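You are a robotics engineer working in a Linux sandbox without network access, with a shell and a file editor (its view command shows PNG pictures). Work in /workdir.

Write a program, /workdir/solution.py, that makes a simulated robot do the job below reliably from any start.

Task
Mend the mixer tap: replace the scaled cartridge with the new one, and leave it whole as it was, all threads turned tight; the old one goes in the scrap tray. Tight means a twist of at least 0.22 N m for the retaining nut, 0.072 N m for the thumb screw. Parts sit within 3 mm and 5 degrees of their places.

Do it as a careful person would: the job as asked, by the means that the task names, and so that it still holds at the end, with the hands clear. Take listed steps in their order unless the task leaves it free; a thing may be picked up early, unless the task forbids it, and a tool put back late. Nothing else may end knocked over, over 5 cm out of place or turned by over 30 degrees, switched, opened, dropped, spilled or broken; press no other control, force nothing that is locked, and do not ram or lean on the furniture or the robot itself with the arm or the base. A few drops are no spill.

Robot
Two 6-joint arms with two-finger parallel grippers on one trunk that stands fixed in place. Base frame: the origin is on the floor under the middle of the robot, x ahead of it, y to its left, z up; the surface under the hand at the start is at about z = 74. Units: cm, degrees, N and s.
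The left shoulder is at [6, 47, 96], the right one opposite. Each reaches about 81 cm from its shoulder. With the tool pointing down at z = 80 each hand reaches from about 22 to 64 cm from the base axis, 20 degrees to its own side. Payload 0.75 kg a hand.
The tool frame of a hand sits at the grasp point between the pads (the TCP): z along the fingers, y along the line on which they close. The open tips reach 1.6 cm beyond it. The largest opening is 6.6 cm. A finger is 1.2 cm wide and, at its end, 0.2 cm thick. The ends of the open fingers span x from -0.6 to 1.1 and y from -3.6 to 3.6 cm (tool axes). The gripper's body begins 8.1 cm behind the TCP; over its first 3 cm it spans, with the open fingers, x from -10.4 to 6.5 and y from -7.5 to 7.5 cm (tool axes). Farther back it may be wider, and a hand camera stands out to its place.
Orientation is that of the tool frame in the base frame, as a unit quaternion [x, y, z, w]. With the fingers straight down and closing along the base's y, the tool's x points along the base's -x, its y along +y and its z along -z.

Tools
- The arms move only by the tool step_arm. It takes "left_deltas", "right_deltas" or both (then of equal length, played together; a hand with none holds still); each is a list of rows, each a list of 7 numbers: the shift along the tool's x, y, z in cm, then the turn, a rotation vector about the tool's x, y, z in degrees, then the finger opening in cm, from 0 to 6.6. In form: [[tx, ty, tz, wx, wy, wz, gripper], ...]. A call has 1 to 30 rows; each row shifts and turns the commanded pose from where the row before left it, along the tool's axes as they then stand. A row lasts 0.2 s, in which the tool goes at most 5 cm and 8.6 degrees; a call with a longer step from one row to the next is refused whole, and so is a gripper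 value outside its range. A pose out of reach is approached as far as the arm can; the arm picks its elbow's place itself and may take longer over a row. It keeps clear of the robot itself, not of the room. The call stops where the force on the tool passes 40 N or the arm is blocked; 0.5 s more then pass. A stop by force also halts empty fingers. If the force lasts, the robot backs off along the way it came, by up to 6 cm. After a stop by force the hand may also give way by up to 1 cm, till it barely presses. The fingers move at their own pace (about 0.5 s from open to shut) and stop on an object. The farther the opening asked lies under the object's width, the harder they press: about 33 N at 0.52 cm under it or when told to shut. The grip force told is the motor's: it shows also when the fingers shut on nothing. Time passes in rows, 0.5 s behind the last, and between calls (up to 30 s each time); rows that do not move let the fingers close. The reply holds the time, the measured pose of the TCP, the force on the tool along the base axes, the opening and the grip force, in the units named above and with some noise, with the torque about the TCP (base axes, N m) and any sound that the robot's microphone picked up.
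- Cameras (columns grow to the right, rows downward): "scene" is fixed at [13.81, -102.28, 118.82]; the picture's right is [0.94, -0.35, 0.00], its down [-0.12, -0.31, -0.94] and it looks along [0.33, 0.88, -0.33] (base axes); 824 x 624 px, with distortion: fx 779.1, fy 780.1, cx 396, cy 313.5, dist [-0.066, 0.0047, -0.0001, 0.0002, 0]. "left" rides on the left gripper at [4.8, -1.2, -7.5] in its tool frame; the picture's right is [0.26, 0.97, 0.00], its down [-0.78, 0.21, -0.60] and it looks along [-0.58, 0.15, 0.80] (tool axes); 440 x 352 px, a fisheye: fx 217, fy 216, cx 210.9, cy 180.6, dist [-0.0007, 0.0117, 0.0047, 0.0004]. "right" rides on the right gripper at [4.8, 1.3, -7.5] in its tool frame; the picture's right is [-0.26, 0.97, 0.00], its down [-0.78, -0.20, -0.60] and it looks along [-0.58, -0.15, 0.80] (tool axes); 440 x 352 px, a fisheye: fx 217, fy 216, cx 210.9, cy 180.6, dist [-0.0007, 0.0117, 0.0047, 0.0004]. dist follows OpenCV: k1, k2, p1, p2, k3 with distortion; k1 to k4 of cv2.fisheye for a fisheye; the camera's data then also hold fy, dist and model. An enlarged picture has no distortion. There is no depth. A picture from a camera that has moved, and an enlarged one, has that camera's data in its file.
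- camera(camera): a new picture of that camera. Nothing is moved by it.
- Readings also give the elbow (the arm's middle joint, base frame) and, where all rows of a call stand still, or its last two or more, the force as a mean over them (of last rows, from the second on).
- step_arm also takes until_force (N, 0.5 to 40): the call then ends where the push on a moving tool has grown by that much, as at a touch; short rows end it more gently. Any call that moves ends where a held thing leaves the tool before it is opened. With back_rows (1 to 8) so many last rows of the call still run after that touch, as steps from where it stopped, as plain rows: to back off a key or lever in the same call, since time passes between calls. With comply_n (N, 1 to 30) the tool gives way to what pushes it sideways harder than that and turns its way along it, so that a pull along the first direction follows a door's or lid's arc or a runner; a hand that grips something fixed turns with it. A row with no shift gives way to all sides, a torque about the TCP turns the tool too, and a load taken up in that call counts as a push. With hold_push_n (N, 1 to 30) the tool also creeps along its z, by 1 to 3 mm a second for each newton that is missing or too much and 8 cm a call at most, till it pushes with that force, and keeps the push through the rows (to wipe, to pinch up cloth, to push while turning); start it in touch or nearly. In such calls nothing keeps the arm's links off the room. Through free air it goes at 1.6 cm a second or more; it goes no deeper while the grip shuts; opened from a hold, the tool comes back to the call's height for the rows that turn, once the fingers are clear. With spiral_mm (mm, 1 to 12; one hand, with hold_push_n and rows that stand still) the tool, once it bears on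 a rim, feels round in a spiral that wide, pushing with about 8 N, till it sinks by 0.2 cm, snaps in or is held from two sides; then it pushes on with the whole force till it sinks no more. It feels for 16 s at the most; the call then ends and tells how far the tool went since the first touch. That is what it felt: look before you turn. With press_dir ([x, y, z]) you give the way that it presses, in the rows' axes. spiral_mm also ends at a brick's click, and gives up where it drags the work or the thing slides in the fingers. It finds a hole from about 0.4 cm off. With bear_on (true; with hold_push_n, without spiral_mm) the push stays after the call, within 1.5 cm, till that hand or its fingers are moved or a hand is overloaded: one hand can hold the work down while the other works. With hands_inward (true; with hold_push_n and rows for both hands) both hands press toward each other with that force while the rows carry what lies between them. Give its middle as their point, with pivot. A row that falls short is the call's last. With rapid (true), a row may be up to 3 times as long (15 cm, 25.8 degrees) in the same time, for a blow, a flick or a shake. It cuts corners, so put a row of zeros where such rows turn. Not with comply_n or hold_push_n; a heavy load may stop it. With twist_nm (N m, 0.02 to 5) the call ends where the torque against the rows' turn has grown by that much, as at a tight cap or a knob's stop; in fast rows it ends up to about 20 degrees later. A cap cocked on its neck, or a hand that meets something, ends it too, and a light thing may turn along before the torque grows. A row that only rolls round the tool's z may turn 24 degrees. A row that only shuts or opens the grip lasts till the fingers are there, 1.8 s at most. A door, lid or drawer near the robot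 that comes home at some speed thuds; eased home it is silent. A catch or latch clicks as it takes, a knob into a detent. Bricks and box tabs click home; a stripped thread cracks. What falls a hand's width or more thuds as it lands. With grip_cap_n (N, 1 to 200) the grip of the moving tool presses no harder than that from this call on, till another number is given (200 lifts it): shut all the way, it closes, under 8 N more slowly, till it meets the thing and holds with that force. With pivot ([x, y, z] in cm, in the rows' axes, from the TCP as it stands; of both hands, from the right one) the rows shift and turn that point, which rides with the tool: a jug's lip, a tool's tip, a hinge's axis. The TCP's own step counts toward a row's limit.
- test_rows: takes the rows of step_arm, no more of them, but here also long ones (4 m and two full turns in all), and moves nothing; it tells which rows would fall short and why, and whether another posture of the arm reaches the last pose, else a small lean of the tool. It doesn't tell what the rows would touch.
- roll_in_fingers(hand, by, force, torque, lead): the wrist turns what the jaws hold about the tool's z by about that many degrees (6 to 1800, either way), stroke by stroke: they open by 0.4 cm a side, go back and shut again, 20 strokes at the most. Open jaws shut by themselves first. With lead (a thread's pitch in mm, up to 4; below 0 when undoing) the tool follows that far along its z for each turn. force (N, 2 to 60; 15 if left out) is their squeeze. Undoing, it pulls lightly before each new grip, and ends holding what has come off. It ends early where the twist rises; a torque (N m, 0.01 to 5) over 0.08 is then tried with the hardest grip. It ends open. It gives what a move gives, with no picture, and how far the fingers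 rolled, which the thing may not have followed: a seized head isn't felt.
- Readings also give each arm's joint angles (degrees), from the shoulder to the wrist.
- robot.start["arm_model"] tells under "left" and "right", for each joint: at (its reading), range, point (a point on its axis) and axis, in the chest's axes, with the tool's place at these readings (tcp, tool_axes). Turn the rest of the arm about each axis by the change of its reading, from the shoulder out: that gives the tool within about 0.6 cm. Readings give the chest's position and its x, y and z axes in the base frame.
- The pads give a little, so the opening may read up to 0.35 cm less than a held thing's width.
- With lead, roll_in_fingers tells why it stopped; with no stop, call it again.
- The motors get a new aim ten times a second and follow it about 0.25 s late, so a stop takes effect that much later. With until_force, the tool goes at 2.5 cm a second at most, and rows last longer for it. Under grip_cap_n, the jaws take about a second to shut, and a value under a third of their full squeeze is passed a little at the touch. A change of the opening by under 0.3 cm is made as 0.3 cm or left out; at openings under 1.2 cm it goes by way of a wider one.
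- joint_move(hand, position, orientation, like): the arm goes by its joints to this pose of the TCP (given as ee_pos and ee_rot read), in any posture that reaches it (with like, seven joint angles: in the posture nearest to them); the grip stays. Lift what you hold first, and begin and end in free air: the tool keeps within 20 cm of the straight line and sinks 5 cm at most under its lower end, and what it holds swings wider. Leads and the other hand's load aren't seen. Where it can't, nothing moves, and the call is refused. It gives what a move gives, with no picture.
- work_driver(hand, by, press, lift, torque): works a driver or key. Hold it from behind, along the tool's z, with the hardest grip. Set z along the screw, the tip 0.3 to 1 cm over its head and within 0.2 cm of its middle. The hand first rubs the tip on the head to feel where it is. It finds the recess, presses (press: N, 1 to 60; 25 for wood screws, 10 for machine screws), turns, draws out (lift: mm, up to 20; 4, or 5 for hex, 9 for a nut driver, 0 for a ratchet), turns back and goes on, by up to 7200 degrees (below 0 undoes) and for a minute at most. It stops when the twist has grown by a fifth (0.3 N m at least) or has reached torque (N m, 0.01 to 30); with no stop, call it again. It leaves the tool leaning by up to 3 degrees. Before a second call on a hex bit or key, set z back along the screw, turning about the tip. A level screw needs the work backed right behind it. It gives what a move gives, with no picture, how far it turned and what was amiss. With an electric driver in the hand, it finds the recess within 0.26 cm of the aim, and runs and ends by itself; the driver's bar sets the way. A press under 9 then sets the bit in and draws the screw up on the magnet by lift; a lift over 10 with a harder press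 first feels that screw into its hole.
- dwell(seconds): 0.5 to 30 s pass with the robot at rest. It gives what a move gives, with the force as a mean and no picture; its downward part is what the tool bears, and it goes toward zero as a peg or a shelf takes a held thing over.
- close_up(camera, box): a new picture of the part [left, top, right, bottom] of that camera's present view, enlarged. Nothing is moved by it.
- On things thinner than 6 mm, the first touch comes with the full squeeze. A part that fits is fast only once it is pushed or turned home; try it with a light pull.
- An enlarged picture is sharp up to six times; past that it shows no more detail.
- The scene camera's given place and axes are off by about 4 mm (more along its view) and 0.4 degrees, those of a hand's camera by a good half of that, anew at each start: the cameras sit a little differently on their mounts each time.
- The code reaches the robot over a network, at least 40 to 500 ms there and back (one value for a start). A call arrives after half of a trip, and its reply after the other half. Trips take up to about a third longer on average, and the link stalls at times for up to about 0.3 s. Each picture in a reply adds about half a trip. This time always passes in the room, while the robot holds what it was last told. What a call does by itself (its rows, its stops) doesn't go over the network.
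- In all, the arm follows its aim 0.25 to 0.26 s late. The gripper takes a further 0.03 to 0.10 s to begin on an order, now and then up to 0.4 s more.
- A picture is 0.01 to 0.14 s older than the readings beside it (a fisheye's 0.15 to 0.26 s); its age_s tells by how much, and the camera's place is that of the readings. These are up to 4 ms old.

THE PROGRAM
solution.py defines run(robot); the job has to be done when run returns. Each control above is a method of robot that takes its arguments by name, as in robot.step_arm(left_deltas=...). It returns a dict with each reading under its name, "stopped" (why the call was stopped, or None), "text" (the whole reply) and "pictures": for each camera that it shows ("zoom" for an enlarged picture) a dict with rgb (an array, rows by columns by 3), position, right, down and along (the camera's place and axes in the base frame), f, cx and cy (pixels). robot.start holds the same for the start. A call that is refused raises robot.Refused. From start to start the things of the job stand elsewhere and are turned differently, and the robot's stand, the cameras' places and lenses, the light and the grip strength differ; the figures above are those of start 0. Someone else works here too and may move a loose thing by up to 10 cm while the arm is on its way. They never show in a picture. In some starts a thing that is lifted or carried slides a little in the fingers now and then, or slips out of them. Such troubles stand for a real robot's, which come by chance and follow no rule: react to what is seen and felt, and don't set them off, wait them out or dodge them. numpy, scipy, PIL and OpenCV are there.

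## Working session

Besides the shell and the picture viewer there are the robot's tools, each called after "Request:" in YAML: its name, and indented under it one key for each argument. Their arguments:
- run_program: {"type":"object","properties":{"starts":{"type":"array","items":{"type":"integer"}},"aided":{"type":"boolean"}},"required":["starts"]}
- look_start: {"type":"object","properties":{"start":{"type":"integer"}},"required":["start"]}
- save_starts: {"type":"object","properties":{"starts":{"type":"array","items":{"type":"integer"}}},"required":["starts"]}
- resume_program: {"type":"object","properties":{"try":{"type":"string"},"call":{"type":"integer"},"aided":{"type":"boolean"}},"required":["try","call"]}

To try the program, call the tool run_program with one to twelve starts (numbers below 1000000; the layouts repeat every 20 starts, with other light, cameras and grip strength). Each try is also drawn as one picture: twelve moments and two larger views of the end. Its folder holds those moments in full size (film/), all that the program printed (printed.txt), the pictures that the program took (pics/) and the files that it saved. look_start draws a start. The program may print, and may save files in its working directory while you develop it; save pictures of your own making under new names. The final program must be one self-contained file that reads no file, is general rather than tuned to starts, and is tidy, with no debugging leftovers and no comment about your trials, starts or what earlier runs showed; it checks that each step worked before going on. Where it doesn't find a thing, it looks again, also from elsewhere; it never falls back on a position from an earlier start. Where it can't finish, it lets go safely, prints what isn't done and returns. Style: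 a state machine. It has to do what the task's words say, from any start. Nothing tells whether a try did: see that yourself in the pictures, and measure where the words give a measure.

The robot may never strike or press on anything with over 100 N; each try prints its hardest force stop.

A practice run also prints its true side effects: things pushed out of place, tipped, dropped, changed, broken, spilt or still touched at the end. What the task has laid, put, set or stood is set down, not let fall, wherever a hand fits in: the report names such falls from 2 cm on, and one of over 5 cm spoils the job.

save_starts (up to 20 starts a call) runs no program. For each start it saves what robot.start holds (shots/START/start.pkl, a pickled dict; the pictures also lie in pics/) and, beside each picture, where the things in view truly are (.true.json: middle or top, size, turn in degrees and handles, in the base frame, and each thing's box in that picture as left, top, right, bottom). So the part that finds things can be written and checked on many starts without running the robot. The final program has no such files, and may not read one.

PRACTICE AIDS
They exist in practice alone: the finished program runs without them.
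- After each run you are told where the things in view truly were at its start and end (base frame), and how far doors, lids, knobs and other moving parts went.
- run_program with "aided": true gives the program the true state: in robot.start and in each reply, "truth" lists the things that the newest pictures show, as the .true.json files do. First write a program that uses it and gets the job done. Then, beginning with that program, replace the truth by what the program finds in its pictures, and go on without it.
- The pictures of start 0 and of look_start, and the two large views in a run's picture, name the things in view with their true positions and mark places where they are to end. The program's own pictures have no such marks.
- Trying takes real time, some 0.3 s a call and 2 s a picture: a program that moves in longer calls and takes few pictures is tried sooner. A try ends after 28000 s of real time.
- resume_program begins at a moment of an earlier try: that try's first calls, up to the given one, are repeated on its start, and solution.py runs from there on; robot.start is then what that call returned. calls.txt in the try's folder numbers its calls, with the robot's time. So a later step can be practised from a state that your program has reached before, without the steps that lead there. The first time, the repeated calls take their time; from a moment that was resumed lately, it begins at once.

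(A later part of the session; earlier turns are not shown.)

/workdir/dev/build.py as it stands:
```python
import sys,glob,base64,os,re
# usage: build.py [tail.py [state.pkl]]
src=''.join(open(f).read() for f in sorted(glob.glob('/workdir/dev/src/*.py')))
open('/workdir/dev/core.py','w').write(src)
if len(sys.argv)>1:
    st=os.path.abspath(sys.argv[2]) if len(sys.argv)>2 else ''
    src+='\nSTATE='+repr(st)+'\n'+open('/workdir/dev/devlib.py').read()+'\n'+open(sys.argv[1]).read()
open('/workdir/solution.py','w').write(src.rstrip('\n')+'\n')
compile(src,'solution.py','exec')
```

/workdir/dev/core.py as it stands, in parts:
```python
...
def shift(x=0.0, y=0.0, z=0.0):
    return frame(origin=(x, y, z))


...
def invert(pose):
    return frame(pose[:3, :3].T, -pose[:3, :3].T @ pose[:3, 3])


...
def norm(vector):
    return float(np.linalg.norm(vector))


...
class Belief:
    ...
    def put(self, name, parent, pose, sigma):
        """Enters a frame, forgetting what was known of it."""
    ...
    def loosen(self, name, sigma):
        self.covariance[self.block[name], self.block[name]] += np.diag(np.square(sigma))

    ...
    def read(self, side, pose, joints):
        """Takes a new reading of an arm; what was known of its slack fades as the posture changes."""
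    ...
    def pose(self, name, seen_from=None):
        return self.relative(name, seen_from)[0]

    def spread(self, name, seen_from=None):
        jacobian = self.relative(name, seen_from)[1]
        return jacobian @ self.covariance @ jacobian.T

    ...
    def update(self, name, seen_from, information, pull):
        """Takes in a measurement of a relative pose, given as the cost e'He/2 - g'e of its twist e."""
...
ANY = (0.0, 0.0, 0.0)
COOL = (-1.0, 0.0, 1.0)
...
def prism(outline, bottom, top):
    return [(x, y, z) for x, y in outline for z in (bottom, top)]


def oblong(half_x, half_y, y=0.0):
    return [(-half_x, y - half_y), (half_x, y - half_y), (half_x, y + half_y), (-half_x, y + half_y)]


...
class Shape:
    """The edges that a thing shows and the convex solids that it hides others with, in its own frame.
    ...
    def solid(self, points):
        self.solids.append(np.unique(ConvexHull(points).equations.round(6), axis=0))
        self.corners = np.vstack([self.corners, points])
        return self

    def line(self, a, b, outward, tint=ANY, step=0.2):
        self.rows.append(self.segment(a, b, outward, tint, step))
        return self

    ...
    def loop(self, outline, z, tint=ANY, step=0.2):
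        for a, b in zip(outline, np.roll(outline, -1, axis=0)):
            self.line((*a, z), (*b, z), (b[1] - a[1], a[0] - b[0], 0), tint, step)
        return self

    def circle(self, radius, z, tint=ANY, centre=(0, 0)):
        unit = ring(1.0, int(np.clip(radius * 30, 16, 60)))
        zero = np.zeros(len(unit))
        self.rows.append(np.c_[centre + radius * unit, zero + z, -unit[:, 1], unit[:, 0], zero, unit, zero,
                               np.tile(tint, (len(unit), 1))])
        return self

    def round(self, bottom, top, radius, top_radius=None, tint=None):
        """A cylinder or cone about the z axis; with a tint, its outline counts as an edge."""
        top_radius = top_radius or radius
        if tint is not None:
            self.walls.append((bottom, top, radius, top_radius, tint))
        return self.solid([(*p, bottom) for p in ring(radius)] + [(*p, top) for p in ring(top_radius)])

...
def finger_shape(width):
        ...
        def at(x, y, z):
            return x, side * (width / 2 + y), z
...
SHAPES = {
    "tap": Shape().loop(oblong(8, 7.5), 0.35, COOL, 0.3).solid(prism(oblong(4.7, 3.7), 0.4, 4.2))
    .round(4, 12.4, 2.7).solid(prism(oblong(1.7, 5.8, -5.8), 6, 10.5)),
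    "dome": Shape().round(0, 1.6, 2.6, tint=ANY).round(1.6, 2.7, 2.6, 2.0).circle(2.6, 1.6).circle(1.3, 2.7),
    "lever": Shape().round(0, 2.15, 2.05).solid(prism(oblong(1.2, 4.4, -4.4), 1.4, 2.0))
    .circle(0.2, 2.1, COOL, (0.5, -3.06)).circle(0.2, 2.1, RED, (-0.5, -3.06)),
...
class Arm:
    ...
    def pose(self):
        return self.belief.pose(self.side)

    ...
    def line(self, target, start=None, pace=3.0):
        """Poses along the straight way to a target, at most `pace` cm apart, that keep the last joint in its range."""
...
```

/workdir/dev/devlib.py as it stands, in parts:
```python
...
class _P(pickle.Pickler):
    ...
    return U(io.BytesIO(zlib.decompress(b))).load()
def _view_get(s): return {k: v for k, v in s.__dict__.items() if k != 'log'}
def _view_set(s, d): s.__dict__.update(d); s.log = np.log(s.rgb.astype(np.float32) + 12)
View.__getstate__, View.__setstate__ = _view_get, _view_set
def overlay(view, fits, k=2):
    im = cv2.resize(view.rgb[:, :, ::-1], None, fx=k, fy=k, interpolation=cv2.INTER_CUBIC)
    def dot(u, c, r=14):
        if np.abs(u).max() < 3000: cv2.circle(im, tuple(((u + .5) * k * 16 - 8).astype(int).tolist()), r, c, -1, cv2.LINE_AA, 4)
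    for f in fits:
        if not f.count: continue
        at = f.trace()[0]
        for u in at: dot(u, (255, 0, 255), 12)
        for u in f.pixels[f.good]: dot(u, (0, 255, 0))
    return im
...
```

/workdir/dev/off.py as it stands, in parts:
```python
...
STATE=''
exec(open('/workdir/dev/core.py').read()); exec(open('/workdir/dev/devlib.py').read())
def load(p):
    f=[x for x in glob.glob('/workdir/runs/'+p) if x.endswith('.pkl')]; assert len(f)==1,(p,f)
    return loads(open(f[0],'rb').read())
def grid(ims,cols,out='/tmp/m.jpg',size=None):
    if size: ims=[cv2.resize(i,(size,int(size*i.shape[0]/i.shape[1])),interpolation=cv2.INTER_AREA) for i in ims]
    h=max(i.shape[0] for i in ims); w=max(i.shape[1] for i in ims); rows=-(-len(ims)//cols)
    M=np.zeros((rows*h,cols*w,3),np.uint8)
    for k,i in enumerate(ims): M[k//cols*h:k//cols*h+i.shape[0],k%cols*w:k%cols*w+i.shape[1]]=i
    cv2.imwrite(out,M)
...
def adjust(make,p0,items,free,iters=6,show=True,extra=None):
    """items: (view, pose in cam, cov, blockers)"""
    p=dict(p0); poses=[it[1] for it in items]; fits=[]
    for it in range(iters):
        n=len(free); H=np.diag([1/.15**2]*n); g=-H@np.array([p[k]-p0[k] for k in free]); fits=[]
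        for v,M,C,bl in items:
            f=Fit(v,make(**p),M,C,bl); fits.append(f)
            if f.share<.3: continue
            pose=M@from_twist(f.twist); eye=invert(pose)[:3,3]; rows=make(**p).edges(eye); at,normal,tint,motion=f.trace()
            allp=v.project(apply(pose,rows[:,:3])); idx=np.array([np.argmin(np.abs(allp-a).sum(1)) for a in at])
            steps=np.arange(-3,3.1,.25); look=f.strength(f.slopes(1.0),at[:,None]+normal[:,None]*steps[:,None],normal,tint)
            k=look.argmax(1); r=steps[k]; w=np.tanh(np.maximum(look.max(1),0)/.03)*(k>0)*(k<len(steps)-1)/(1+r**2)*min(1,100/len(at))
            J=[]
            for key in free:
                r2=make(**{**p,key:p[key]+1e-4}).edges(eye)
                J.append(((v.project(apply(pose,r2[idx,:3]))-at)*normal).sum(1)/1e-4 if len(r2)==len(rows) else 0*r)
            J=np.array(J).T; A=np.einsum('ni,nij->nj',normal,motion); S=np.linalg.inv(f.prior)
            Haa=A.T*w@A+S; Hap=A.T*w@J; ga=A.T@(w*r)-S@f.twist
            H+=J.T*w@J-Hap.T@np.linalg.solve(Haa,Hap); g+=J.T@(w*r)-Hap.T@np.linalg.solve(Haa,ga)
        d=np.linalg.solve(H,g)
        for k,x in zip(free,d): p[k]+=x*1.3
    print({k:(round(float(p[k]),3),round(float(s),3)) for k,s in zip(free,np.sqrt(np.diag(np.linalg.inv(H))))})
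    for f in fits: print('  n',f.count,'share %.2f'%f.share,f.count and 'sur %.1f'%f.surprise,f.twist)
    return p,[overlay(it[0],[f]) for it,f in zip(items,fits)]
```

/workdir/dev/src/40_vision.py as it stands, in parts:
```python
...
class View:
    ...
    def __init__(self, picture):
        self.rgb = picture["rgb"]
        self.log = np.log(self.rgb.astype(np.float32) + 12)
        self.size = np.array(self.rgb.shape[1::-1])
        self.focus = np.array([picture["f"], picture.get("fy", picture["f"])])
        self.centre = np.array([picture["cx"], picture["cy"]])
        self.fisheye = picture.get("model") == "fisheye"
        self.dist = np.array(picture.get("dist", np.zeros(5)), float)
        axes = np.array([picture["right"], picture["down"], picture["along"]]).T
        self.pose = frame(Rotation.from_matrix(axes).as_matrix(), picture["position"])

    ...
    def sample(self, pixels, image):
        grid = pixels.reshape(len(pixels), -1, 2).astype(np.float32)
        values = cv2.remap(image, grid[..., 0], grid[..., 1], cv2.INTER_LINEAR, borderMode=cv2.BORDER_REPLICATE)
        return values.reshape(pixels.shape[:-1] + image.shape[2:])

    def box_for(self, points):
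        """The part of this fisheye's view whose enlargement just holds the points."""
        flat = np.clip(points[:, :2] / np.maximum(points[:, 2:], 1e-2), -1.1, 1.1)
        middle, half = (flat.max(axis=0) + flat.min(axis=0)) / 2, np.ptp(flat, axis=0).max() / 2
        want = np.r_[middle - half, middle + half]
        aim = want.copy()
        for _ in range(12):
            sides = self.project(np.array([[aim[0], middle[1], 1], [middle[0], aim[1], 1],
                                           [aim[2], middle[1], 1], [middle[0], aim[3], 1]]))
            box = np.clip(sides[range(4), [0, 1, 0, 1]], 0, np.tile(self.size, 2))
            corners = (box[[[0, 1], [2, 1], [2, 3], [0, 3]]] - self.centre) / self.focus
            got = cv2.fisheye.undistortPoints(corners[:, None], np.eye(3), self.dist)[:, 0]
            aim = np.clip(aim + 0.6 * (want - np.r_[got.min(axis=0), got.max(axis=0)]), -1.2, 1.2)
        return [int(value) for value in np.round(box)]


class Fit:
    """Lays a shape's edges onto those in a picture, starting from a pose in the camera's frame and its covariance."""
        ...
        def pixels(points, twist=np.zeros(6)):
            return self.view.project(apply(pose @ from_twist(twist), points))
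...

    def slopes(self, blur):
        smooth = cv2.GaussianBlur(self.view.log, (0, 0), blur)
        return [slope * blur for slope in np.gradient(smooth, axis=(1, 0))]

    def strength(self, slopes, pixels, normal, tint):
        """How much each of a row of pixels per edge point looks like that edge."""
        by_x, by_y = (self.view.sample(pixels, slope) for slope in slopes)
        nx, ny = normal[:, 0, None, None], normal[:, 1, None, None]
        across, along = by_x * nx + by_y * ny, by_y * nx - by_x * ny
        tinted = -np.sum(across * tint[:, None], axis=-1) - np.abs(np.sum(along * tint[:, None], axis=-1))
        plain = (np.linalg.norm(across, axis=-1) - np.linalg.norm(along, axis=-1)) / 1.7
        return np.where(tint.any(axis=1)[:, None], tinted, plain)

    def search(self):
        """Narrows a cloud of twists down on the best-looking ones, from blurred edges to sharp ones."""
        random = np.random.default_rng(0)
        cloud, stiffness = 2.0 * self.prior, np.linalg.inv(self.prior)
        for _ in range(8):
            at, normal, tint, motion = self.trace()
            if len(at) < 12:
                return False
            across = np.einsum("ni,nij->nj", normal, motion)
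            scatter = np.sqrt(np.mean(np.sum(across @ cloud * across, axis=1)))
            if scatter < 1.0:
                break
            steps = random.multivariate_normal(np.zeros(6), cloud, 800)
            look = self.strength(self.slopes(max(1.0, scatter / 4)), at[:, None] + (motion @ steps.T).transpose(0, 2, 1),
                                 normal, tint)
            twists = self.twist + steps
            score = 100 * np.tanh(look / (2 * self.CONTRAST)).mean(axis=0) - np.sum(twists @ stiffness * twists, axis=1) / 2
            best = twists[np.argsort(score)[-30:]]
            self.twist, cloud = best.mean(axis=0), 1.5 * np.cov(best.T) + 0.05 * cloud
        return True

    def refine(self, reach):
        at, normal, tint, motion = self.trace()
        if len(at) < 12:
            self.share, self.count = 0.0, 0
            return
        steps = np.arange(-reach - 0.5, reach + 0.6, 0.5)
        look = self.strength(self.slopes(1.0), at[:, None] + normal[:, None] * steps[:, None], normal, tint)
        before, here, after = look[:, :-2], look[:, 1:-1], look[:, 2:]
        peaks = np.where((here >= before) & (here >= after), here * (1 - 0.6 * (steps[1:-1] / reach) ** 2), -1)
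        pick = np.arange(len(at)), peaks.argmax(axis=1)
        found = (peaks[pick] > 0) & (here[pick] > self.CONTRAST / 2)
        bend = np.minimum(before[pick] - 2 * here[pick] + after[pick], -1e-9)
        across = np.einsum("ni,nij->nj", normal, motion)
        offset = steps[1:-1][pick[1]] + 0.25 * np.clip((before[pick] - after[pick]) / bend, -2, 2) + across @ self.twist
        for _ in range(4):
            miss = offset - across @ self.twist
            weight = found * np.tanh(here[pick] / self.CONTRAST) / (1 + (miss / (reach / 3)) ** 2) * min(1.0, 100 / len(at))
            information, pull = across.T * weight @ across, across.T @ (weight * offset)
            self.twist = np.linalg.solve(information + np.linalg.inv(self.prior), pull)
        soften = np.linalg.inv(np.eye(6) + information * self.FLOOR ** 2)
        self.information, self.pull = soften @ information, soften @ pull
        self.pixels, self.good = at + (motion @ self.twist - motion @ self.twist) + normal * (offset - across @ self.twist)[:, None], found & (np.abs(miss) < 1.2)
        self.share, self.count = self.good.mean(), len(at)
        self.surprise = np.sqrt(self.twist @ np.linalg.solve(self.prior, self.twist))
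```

View /tmp/m2.jpg

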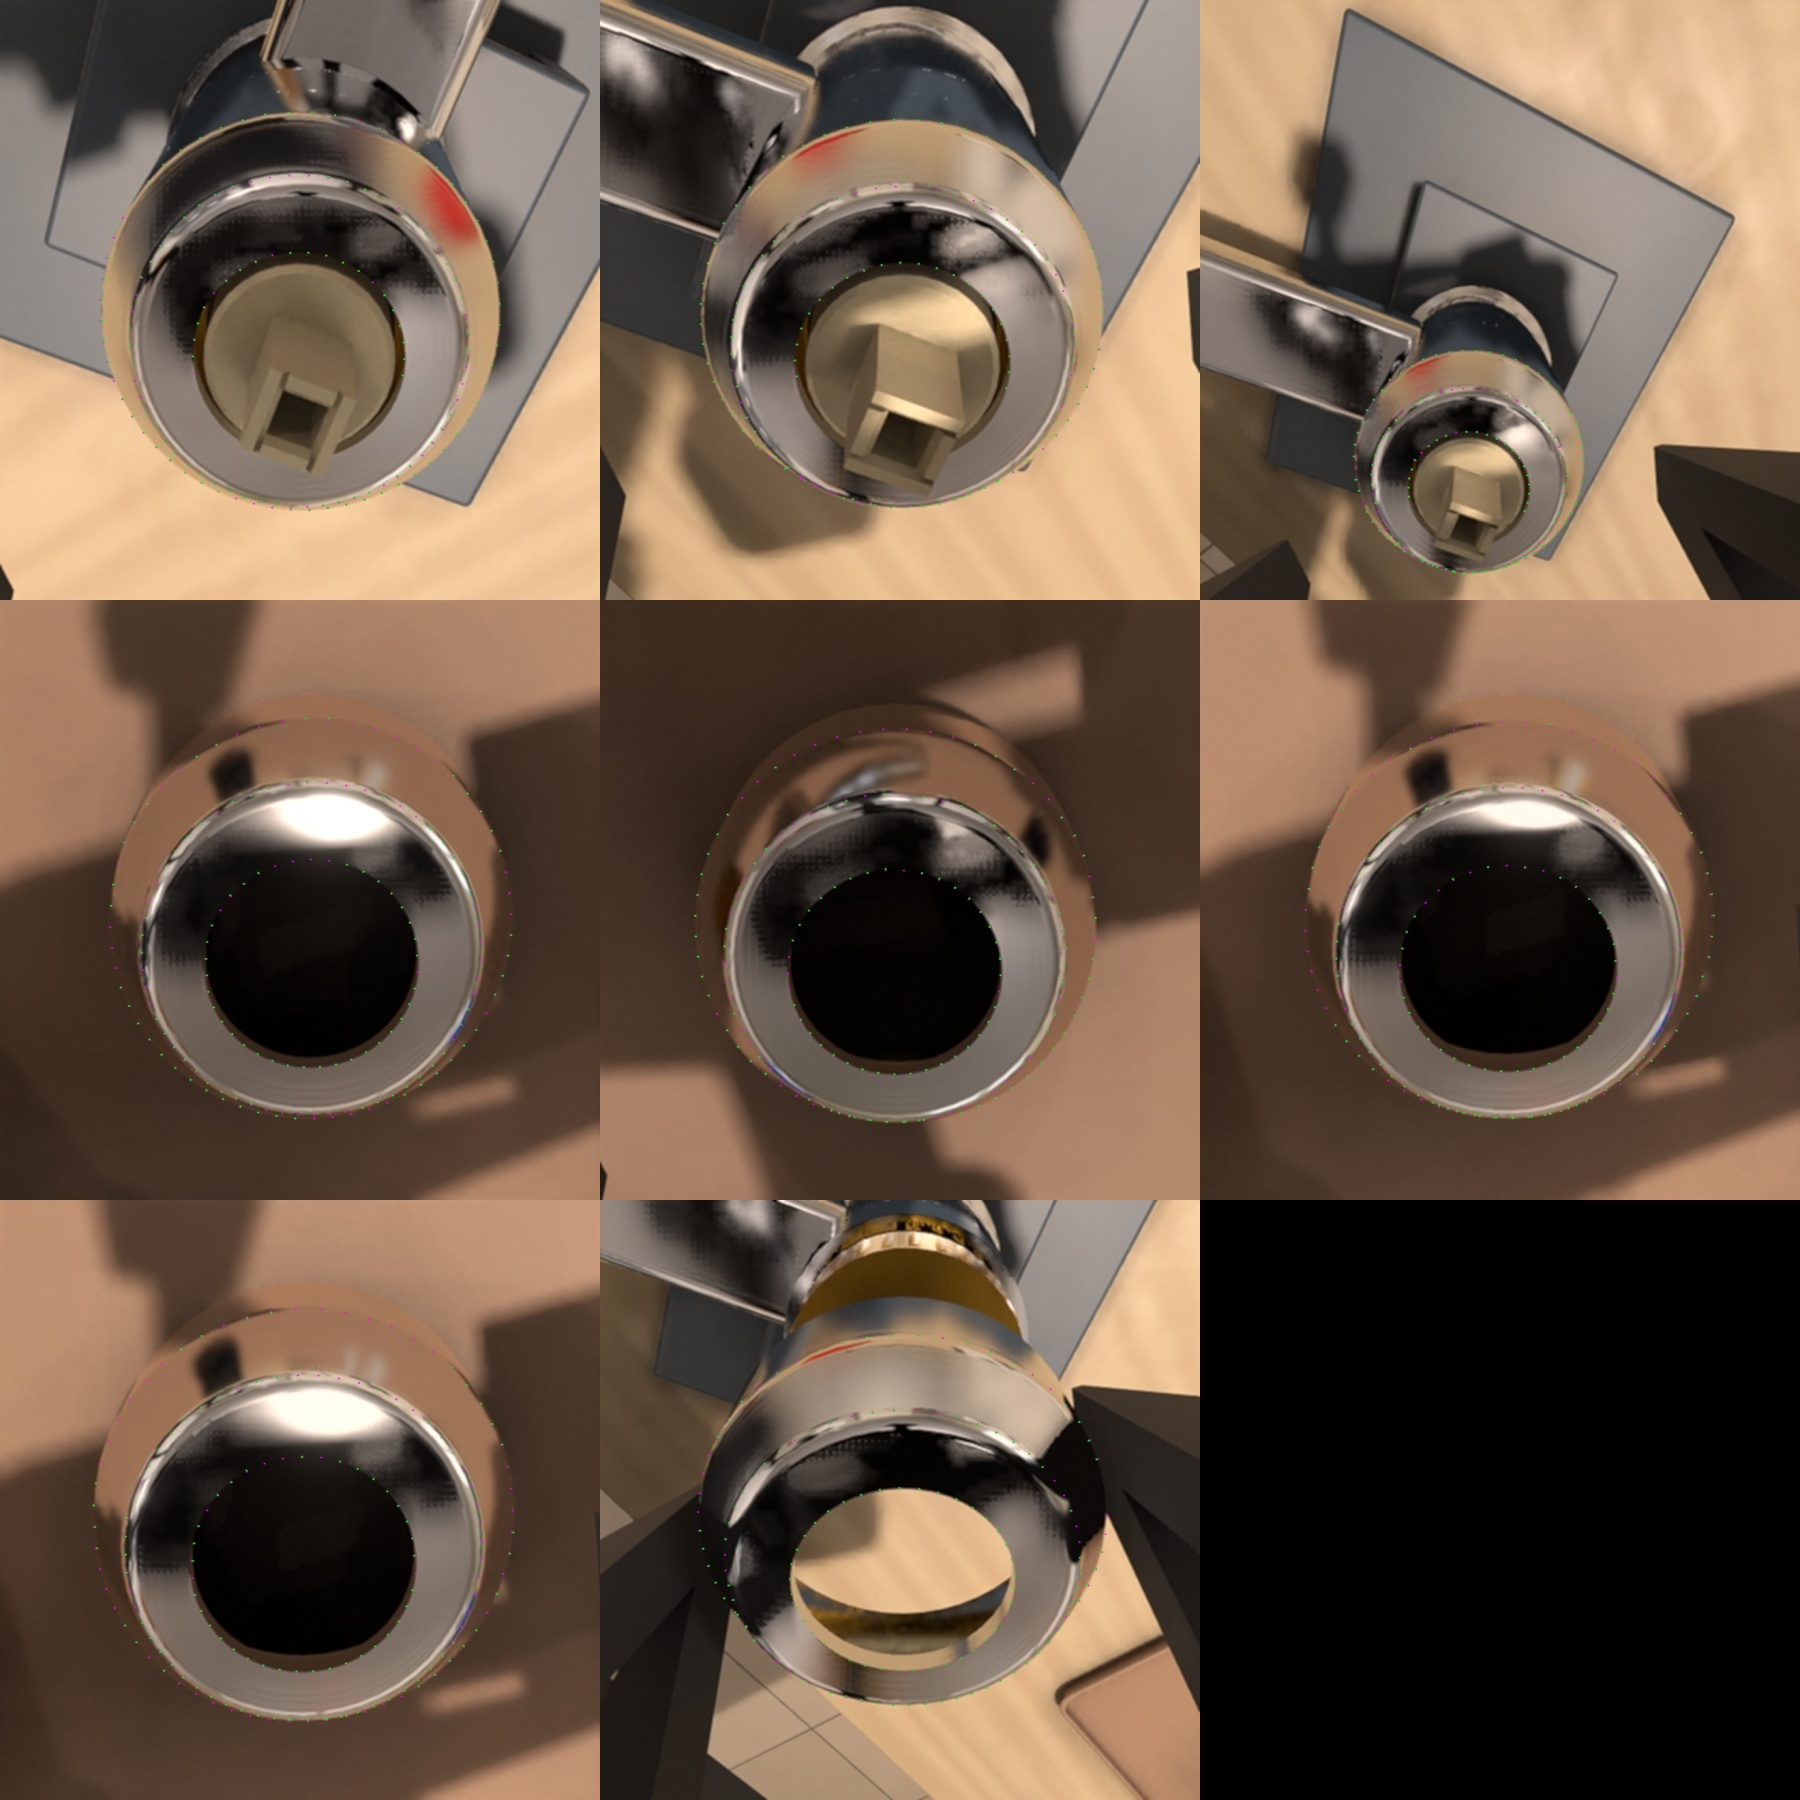

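View /tmp/m.jpg

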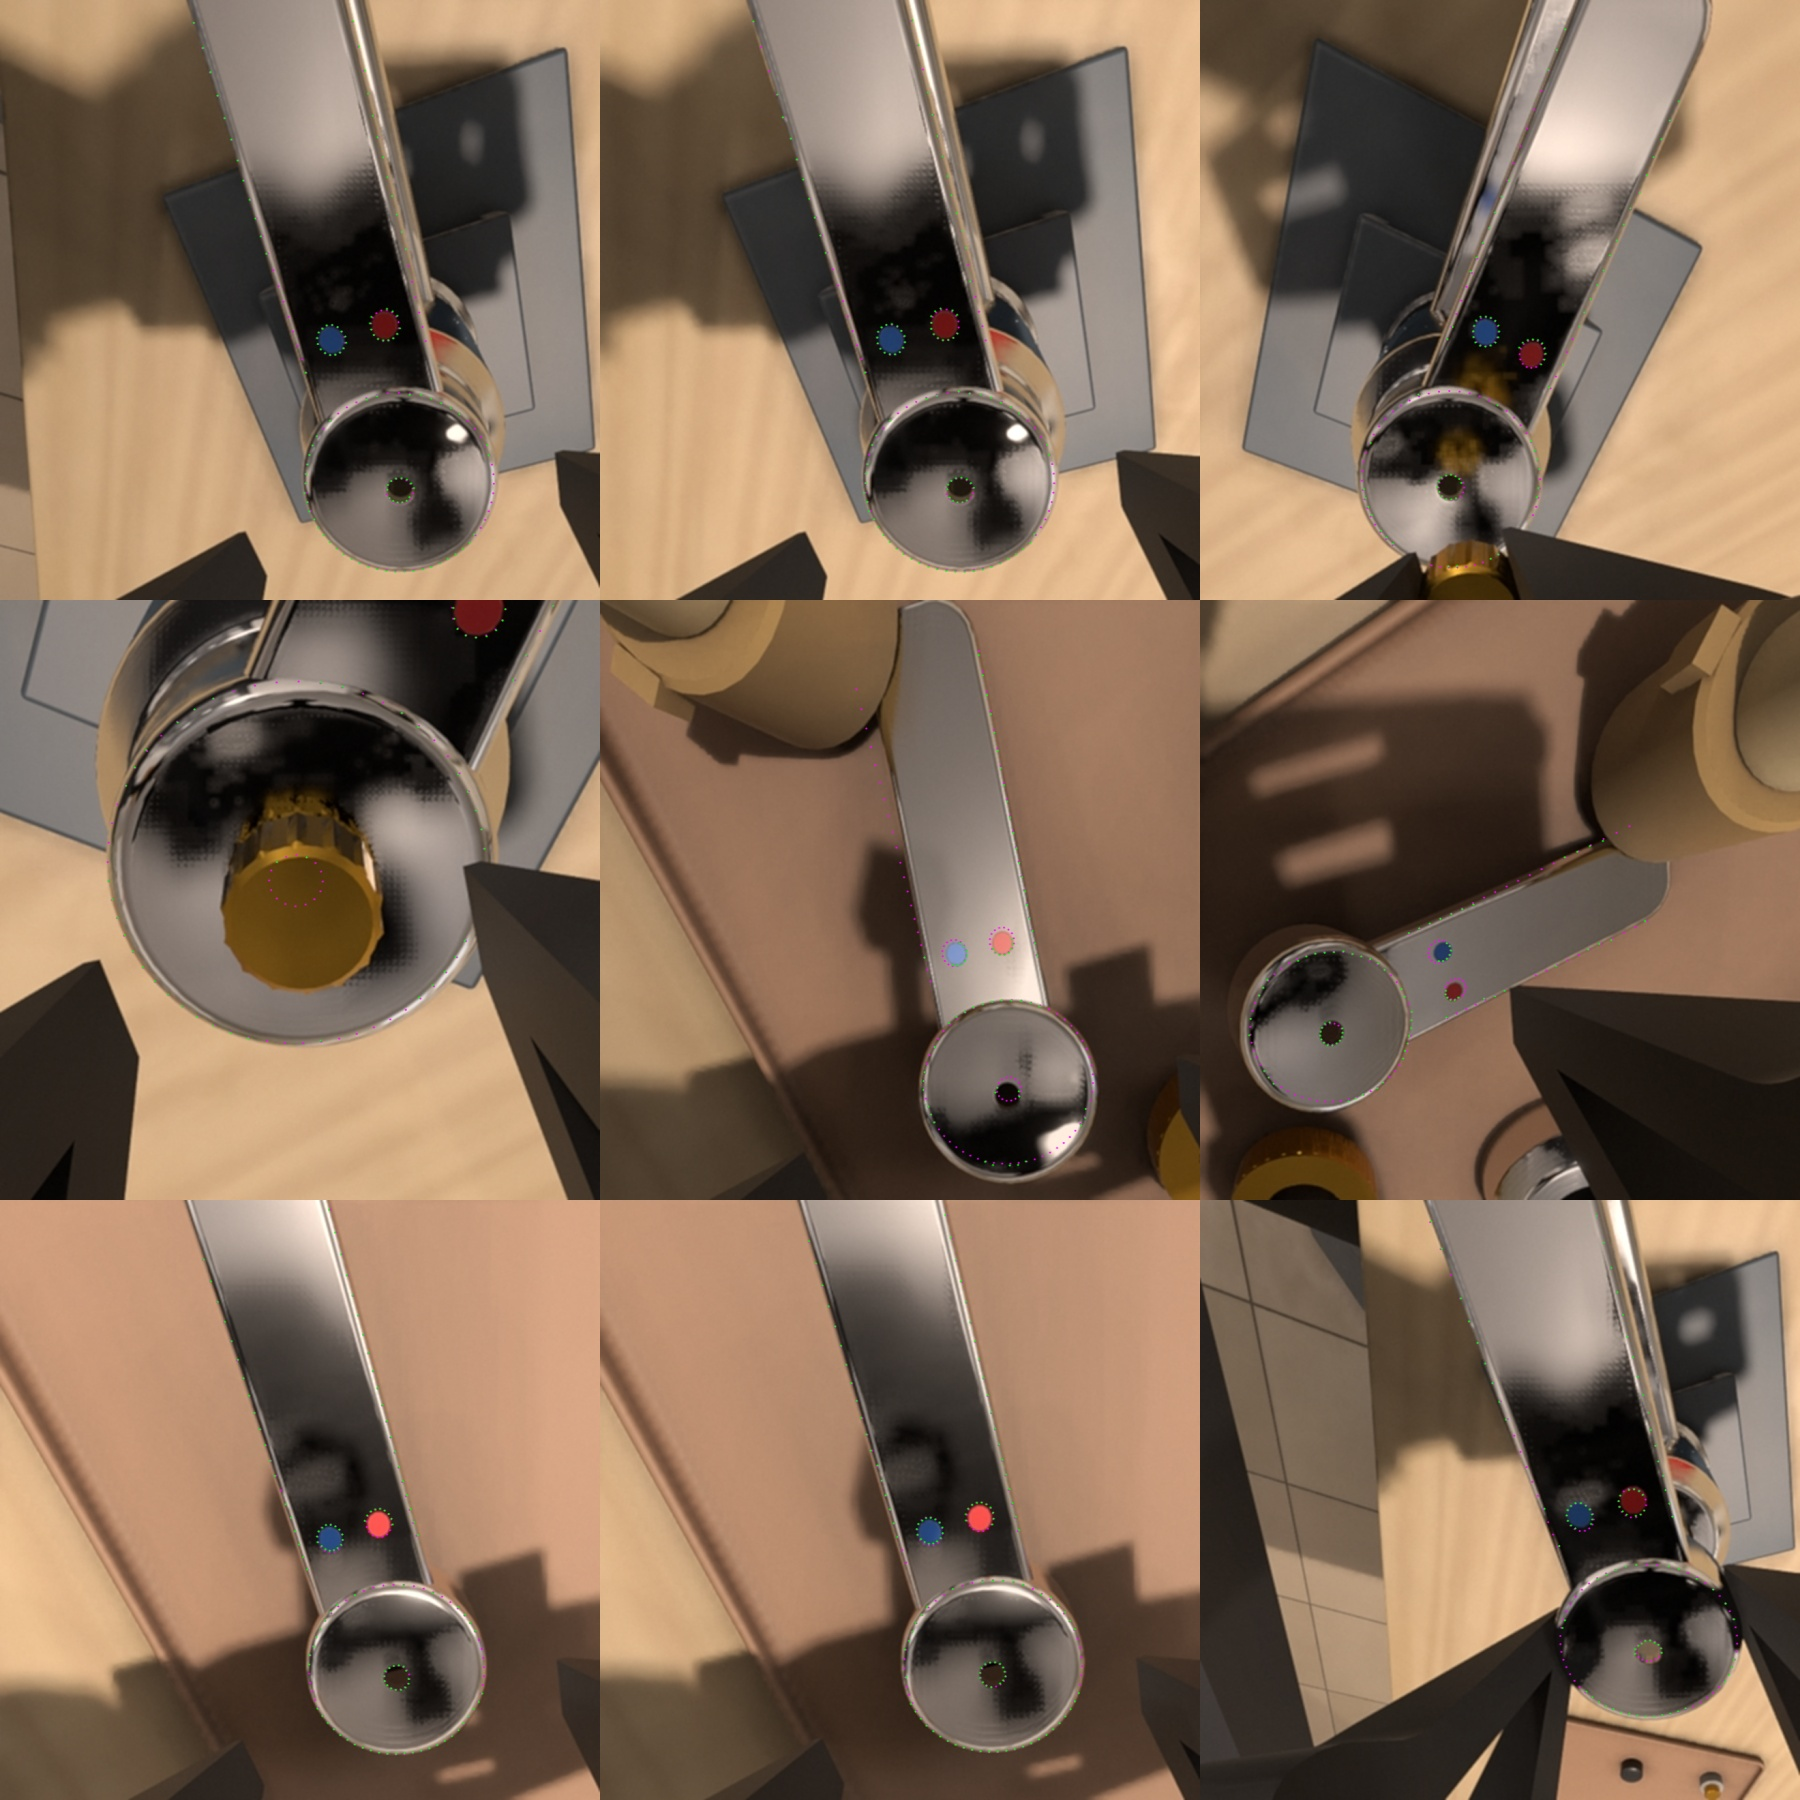

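```bash
cd /workdir; python3 - <<'EOF'
p='dev/src/40_vision.py'; s=open(p).read()
s=s.replace('''    def slopes(self, blur):
        smooth = cv2.GaussianBlur(self.view.log, (0, 0), blur)
        return [slope * blur for slope in np.gradient(smooth, axis=(1, 0))]

    def strength(self, slopes, pixels, normal, tint):
        """How much each of a row of pixels per edge point looks like that edge."""
        by_x, by_y = (self.view.sample(pixels, slope) for slope in slopes)
        nx, ny = normal[:, 0, None, None], normal[:, 1, None, None]
        across, along = by_x * nx + by_y * ny, by_y * nx - by_x * ny
        tinted = -np.sum(across * tint[:, None], axis=-1) - np.abs(np.sum(along * tint[:, None], axis=-1))
        plain = (np.linalg.norm(across, axis=-1) - np.linalg.norm(along, axis=-1)) / 1.7
        return np.where(tint.any(axis=1)[:, None], tinted, plain)

''','')
s=s.replace('''    def box_for(self, points):''','''    def edginess(self, pixels, normal, tint, blur, close=False):
        """How much each of a row of pixels per edge point looks like that edge.

        Slopes count against the brightness at each pixel, or for a `close` row against its mean, which is exacter.
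        """
        smooth = cv2.GaussianBlur(self.light, (0, 0), blur)
        level = self.sample(pixels, smooth)
        level = level.mean(axis=1, keepdims=True) if close else level
        by_x, by_y = (self.sample(pixels, slope) * blur / level for slope in np.gradient(smooth, axis=(1, 0)))
        nx, ny = normal[..., 0, None], normal[..., 1, None]
        across, along = by_x * nx + by_y * ny, by_y * nx - by_x * ny
        tinted = -np.sum(across * tint[:, None], axis=-1) - np.abs(np.sum(along * tint[:, None], axis=-1))
        plain = (np.linalg.norm(across, axis=-1) - np.linalg.norm(along, axis=-1)) / 1.7
        return np.where(tint.any(axis=1)[:, None], tinted, plain)

    def box_for(self, points):''')
s=s.replace('self.log = np.log(self.rgb.astype(np.float32) + 12)','self.light = self.rgb.astype(np.float32) + 12')
s=s.replace('''            look = self.strength(self.slopes(max(1.0, scatter / 4)), at[:, None] + (motion @ steps.T).transpose(0, 2, 1),
                                 normal, tint)''','''            look = self.view.edginess(at[:, None] + (motion @ steps.T).transpose(0, 2, 1), normal[:, None], tint,
                                      max(1.0, scatter / 4))''')
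s=s.replace('look = self.strength(self.slopes(1.0), at[:, None] + normal[:, None] * steps[:, None], normal, tint)','look = self.view.edginess(at[:, None] + normal[:, None] * steps[:, None], normal[:, None], tint, 1.0, close=True)')
s=s.replace('''        self.pixels, self.good = at + (motion @ self.twist - motion @ self.twist) + normal * (offset - across @ self.twist)[:, None], found & (np.abs(miss) < 1.2)
''','''        self.good = found & (np.abs(miss) < 1.2)
''')
open(p,'w').write(s)
p='dev/devlib.py'; s=open(p).read()
s=s.replace("if k != 'log'}","if k not in ('log', 'light')}").replace("s.log = np.log(s.rgb.astype(np.float32) + 12)","s.light = s.rgb.astype(np.float32) + 12")
s=s.replace('''        for u in at: dot(u, (255, 0, 255), 12)
        for u in f.pixels[f.good]: dot(u, (0, 255, 0))''','''        for i, u in enumerate(at): dot(u, (0, 255, 0) if len(f.good) == len(at) and f.good[i] else (255, 0, 255) if len(f.good) == len(at) else (255, 255, 0), 14)''')
open(p,'w').write(s)
p='dev/off.py'; s=open(p).read()
s=s.replace("look=f.strength(f.slopes(1.0),at[:,None]+normal[:,None]*steps[:,None],normal,tint)","look=v.edginess(at[:,None]+normal[:,None]*steps[:,None],normal[:,None],tint,1.0,True)")
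s=s.replace("overlay(it[0],[f])","overlay(it[0],[f],1)")
open(p,'w').write(s)
EOF
python3 dev/build.py
cat > /tmp/a.py <<'EOF'
exec(open('/workdir/dev/off.py').read())
BRASS=(0.5,0.5,-1.0); NB=tuple(-np.array(BRASS))
parts={'nut':(12.5,Shape().round(0,1.6,2.3).circle(2.3,1.6,BRASS).circle(1.25,1.6,NB)),
'dome':(12.4,Shape().round(0,1.65,2.6).round(1.65,2.52,2.6,2.1).circle(2.6,1.65).circle(2.1,2.52).circle(1.3,2.7)),
'neck':(12.4,Shape().round(0,1,2.0).circle(2.6,0))}
pairs=[('011*/232_*','011*/233_*','dome'),('011*/236_*','011*/237_*','dome'),('014*/258_*','014*/259_*','nut'),('011*/267_*','011*/268_*','nut'),('015*/373_*','015*/374_*','neck'),('015*/377_*','015*/378_*','neck'),('015*/382_*','015*/383_*','neck'),('015*/387_*','015*/388_*','neck')]
for e,z in ((0,.35),(.02,.35),(.03,.4),(.04,.35)):
  print(e,z); R=[]
  for pa,pb,n in pairs:
    d=load(pa); b=d['belief']; b.loosen('right',[.2,.2,.3,.3,.3,.2]); zz,sh=parts[n]
    T=Shape().loop(oblong(8-e,7.5-e),z,COOL,.3); T.solids=SHAPES['tap'].solids
    fs=lambda:[(finger_shape(d['width']),b.pose('right','right eye'))]
    f=Fit(d['view'],T,b.pose('tap','right eye'),b.spread('tap','right eye'),fs()+[(sh,b.pose('tap','right eye')@shift(z=zz))]); b.update('tap','right eye',f.information,f.pull)
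    d2=load(pb); M=b.pose('tap','right eye')@shift(z=zz)
    g=Fit(d2['view'],sh,M,np.diag(np.square([.1,.1,.2,.05,.05,.1])),fs()+[(SHAPES['old'],M@shift(z=10.4-zz))]*(n!='neck'))
    R.append(g.twist[:3]); 
    if e==0: print('  ',n,'%.2f %.2f'%(f.share,g.share),g.twist[:3],invert(M)[:3,3])
  print('mean',np.mean(R,0).round(3),np.std(R,0).round(3))
EOF
python3 /tmp/a.py
```

```text
0 0.35
   dome 0.99 0.79 [ 0.06 -0.09  0.11] [ 1.63 -4.59 15.29]
   dome 0.99 0.85 [-0.05 -0.07  0.07] [-4.45 -1.94 13.16]
   nut 0.99 0.65 [ 0.06 -0.12  0.12] [ 1.61 -4.74 14.12]
   nut 0.99 0.66 [ 0.06 -0.11  0.1 ] [ 1.67 -4.51 14.15]
   neck 1.00 0.97 [ 0.08 -0.05  0.05] [ 4.6  -1.46 13.25]
   neck 1.00 0.98 [-0.03 -0.1   0.08] [-1.32 -4.81 13.53]
   neck 1.00 0.88 [-0.08  0.02  0.04] [-4.64  1.19 11.59]
   neck 1.00 1.00 [-0.03 -0.11 -0.01] [-1.38 -4.92 11.01]
mean [ 0.01 -0.08  0.07] [0.06 0.04 0.04]
0.02 0.35
mean [ 0.01 -0.07  0.01] [0.05 0.04 0.04]
0.03 0.4
mean [ 0.01 -0.07  0.03] [0.05 0.03 0.04]
0.04 0.35
mean [ 0.01 -0.06 -0.06] [0.05 0.03 0.04]
```

```bash
cd /workdir; cat > /tmp/a.py <<'EOF'
exec(open('/workdir/dev/off.py').read())
BRASS=(0.5,0.5,-1.0); NB=tuple(-np.array(BRASS))
def seated(p,z,sig=(.04,.04,.05,.15,.15,1.5),bl=()):
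    d=load(p); b=d['belief']; b.put('q','tap',shift(z=z),sig)
    return d['view'],b.pose('q','right eye'),b.spread('q','right eye'),[(finger_shape(d['width']),b.pose('right','right eye'))]+[(SHAPES[n],b.pose('tap','right eye')@shift(z=zz)) for n,zz in bl]
def loose(p,n,z=None,sig=(.2,.2,.2,.3,.3,2)):
    d=load(p); b=d['belief']; b.loosen(n,sig)
    return d['view'],b.pose(n,'right eye'),b.spread(n,'right eye'),[(finger_shape(d['width']),b.pose('right','right eye'))]
def mk(R,h,R0,r,hn,s,hs,l0,l1,lw,lz,t=COOL):
    S=Shape().round(0,h,R,tint=t).circle(R,h).circle(R0,0.05,t).round(h,hn,r,tint=ANY).circle(r,hn).circle(r,3.55).solid(prism(oblong(s,s),hn,hs)).loop(oblong(s,s),hs,ANY,.1001)
    for k in (-1,1):
        S.solid(prism([(k*l0,-lw),(k*l1,-lw),(k*l1,lw),(k*l0,lw)],2.7,lz))
        S.line((k*l1,-lw,lz),(k*l1,lw,lz),(k,0,0),t,.0801)
        for j in (-1,1): S.line((k*1.78,j*lw,lz),(k*l1,j*lw,lz),(0,j,0),t,.0501)
    return S
it=[loose(p,'new') for p in('015*/410_*','015*/412_*','015*/414_*','008*/071_*','008*/073_*')]
p0=dict(R=1.75,h=3.45,R0=1.72,r=1.15,hn=4.95,s=.5,hs=6.58,l0=1.65,l1=2.0,lw=.38,lz=3.6)
p,ims=adjust(mk,p0,it,['h','R0','r','hn','s','hs','l1','lw','lz'])
it=[seated(q,10.4) for q in ('014*/331_*','014*/335_*')]+[loose('015*/347_*','old',sig=(.05,.05,.1,1,1,1))]
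q,ims2=adjust(lambda **k:mk(**k,t=ANY),p,it,['l1'],iters=1)
it=[seated(q,12.4) for q in ('015*/374_*','015*/378_*','015*/383_*','015*/388_*')]
def neck(R,r,h,px,py,qy,pr,pz):
    S=Shape().circle(R,0).circle(r,h,BRASS)
    for c in ((px,py),(-px,py),(0,qy)): S.circle(pr,pz,NB,c)
    return S
q,ims3=adjust(neck,dict(R=2.6,r=2.0,h=.95,px=.7,py=.5,qy=-.8,pr=.35,pz=-2),it,['r','h','px','py','qy','pr','pz'])
grid(ims+ims2+ims3,4,size=400)
EOF
python3 /tmp/a.py
```

```text
{'h': (3.331, 0.021), 'R0': (1.752, 0.005), 'r': (1.204, 0.002), 'hn': (4.79, 0.024), 's': (0.503, 0.002), 'hs': (6.694, 0.026), 'l1': (2.021, 0.003), 'lw': (0.387, 0.003), 'lz': (3.447, 0.021)}
  n 250 share 0.87 sur 1.0 [-0.01  0.07  0.11  0.14 -0.23  0.29]
  n 240 share 0.92 sur 1.1 [ 0.01  0.08  0.07  0.31 -0.09  0.26]
  n 237 share 0.90 sur 0.6 [-0.04  0.07  0.07 -0.02 -0.05  0.26]
  n 225 share 0.87 sur 1.5 [-0.15  0.25 -0.16  0.11 -0.06  0.02]
  n 227 share 0.88 sur 0.6 [-0.05 -0.09  0.04 -0.05 -0.07  0.41]
{'l1': (2.013, 0.006)}
  n 247 share 0.77 sur 2.8 [ 0.02  0.09 -0.14  0.01  0.14 -0.26]
  n 237 share 0.80 sur 3.6 [ 0.06  0.03 -0.18  0.1   0.01 -0.2 ]
  n 164 share 0.74 sur 1.9 [-0.03  0.09 -0.21  0.09  0.59  0.06]
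{'r': (2.012, 0.002), 'h': (0.875, 0.009), 'px': (0.69, 0.004), 'py': (0.591, 0.006), 'qy': (-0.787, 0.006), 'pr': (0.35, 0.002), 'pz': (-1.95, 0.015)}
  n 168 share 0.86 sur 2.0 [ 0.07  0.01  0.07 -0.04  0.04  0.05]
  n 168 share 0.82 sur 2.1 [-0.02 -0.05  0.09  0.03 -0.06 -0.33]
  n 168 share 0.73 sur 2.4 [-0.09  0.04  0.07 -0.07 -0.06  0.02]
  n 168 share 0.84 sur 1.5 [-0.01 -0.06  0.03  0.01  0.02  0.1 ]
```

View /tmp/m.jpg

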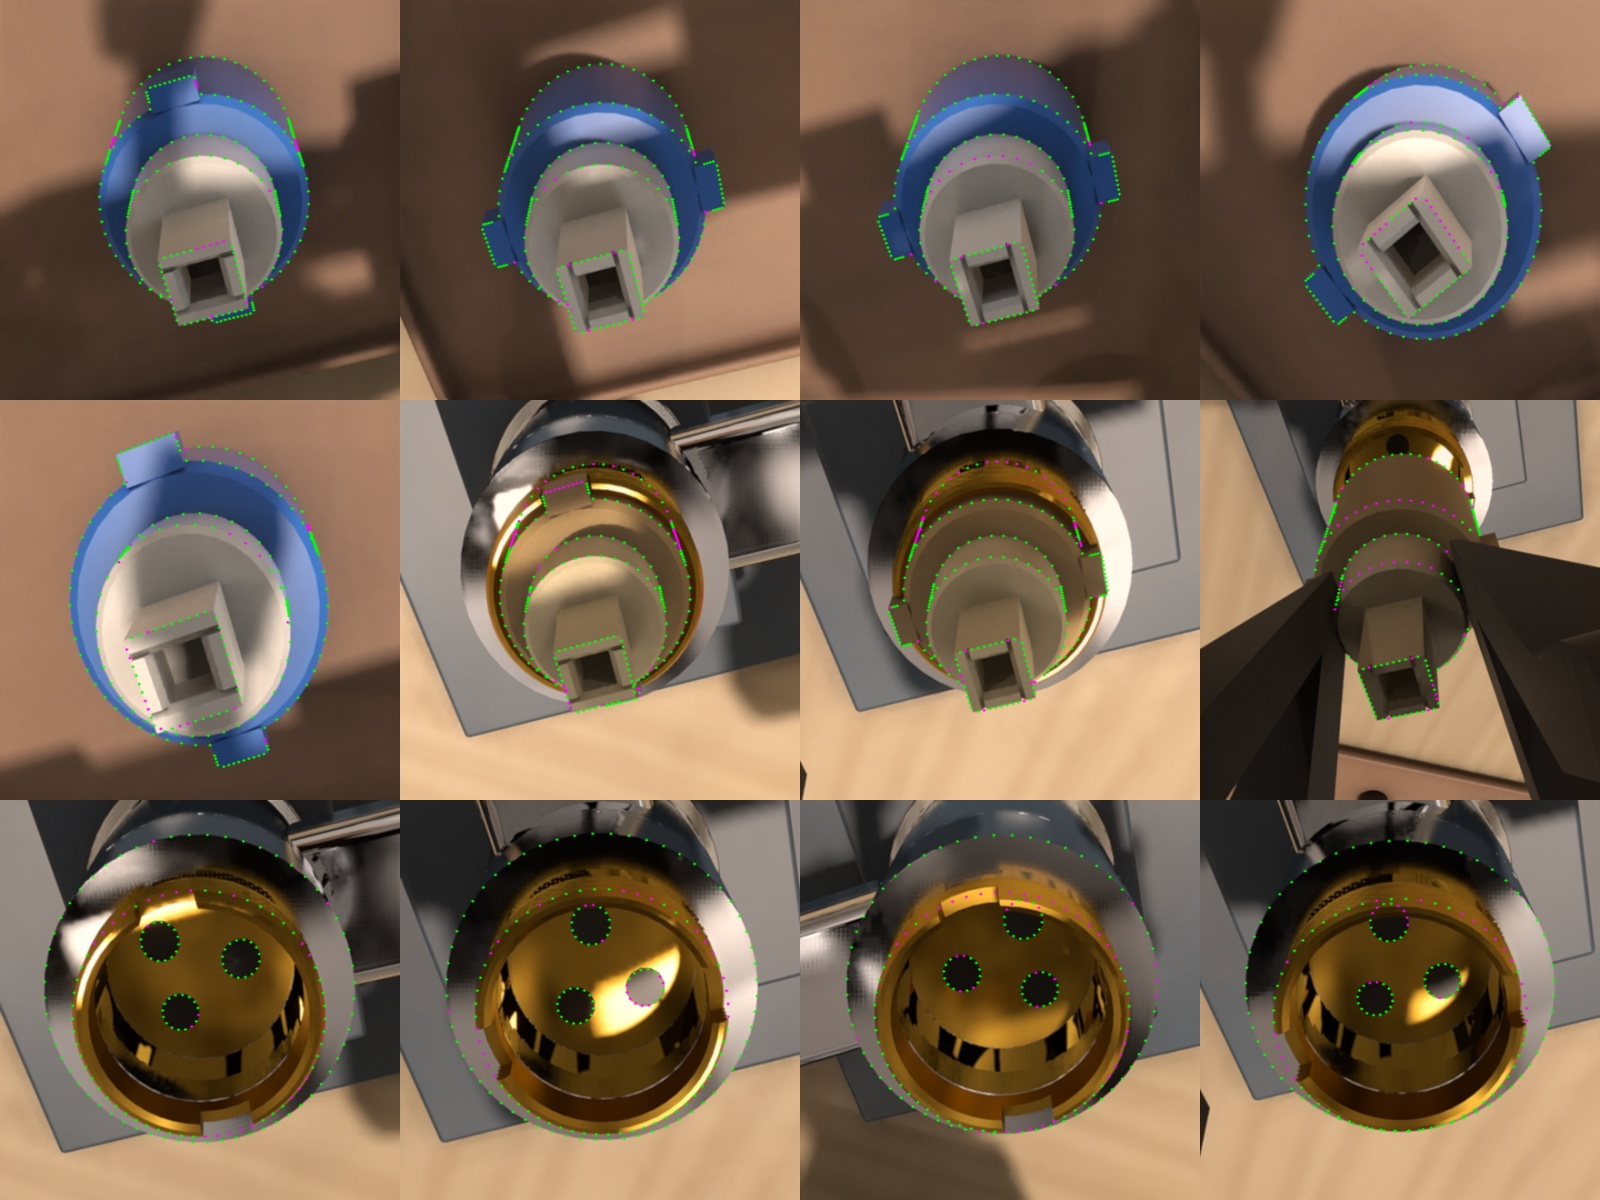

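```bash
cd /workdir; cat > /tmp/a.py <<'EOF'
exec(open('/workdir/dev/off.py').read())
BRASS=(0.5,0.5,-1.0); NB=tuple(-np.array(BRASS))
def seated(p,z,sig=(.04,.04,.05,.15,.15,1.5),bl=()):
    d=load(p); b=d['belief']; b.put('q','tap',shift(z=z),sig)
    return d['view'],b.pose('q','right eye'),b.spread('q','right eye'),[(finger_shape(d['width']),b.pose('right','right eye'))]+[(SHAPES[n],b.pose('tap','right eye')@shift(z=zz)) for n,zz in bl]
def loose(p,n,z=None,sig=(.2,.2,.2,.3,.3,2)):
    d=load(p); b=d['belief']; b.loosen(n,sig)
    return d['view'],b.pose(n,'right eye'),b.spread(n,'right eye'),[(finger_shape(d['width']),b.pose('right','right eye'))]
it=[loose(p,'cover') for p in('015*/405_*','015*/407_*','008*/094_*','008*/066_*')]+[seated(p,17.5) for p in('005*/009_*','005*/013_*')]
p,i1=adjust(lambda R,h,R0:Shape().round(0,h,R0,R,tint=ANY).circle(R,h).circle(R0,0),dict(R=1.15,h=1.35,R0=1.2),it,['R','h'])
it=[seated('008*/107_*',17.5),loose('010*/187_*','screw'),loose('010*/205_*','screw')]
p,i2=adjust(lambda R,h,r,hh:Shape().round(0,h,R,tint=BRASS).circle(R,h,BRASS).circle(r,hh),dict(R=.78,h=.8,r=.68,hh=.9),it,['R','h','r'])
it=[loose(p,'holder') for p in('008*/075_*','008*/077_*','010*/193_*')]
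p,i3=adjust(lambda R,h,r,hh:Shape().round(0,h,R,tint=COOL).circle(R,h).circle(R,0,COOL).circle(r,hh),dict(R=1.2,h=1.15,r=.28,hh=1.05),it,['R','h','r','hh'])
grid(i1+i2+i3,4,size=330)
EOF
python3 /tmp/a.py
```

```text
{'R': (1.177, 0.003), 'h': (1.242, 0.013)}
  n 70 share 0.89 sur 1.6 [-0.08  0.06  0.19  0.17 -0.49  0.  ]
  n 70 share 0.79 sur 1.4 [-0.    0.1   0.06  0.32  0.55  0.  ]
  n 70 share 0.83 sur 2.0 [0.04 0.04 0.27 0.8  0.54 0.  ]
  n 51 share 0.82 sur 1.4 [ 0.02 -0.01 -0.24 -0.4  -0.9  -0.  ]
  n 70 share 0.84 sur 1.1 [ 0.02 -0.02 -0.06 -0.01 -0.02 -0.  ]
  n 70 share 0.86 sur 1.6 [-0.01  0.06 -0.07  0.02  0.03 -0.  ]
{'R': (0.807, 0.005), 'h': (0.748, 0.009), 'r': (0.696, 0.004)}
  n 52 share 0.71 sur 0.5 [ 0.01  0.02  0.   -0.02  0.01 -0.  ]
  n 38 share 0.71 sur 0.4 [-0.07  0.01 -0.01  0.11  0.23  0.  ]
  n 52 share 0.71 sur 0.8 [-0.06 -0.05  0.11 -0.24  0.81  0.  ]
{'R': (1.207, 0.01), 'h': (1.197, 0.028), 'r': (0.28, 0.15), 'hh': (1.05, 0.15)}
  n 66 share 0.95 sur 0.7 [ 0.11 -0.04  0.09  0.07  0.   -0.01]
  n 65 share 0.95 sur 0.5 [ 0.07  0.02 -0.07  0.08 -0.04  0.  ]
  n 66 share 0.88 sur 0.4 [-0.02 -0.05 -0.03  0.03  0.08 -0.  ]
```

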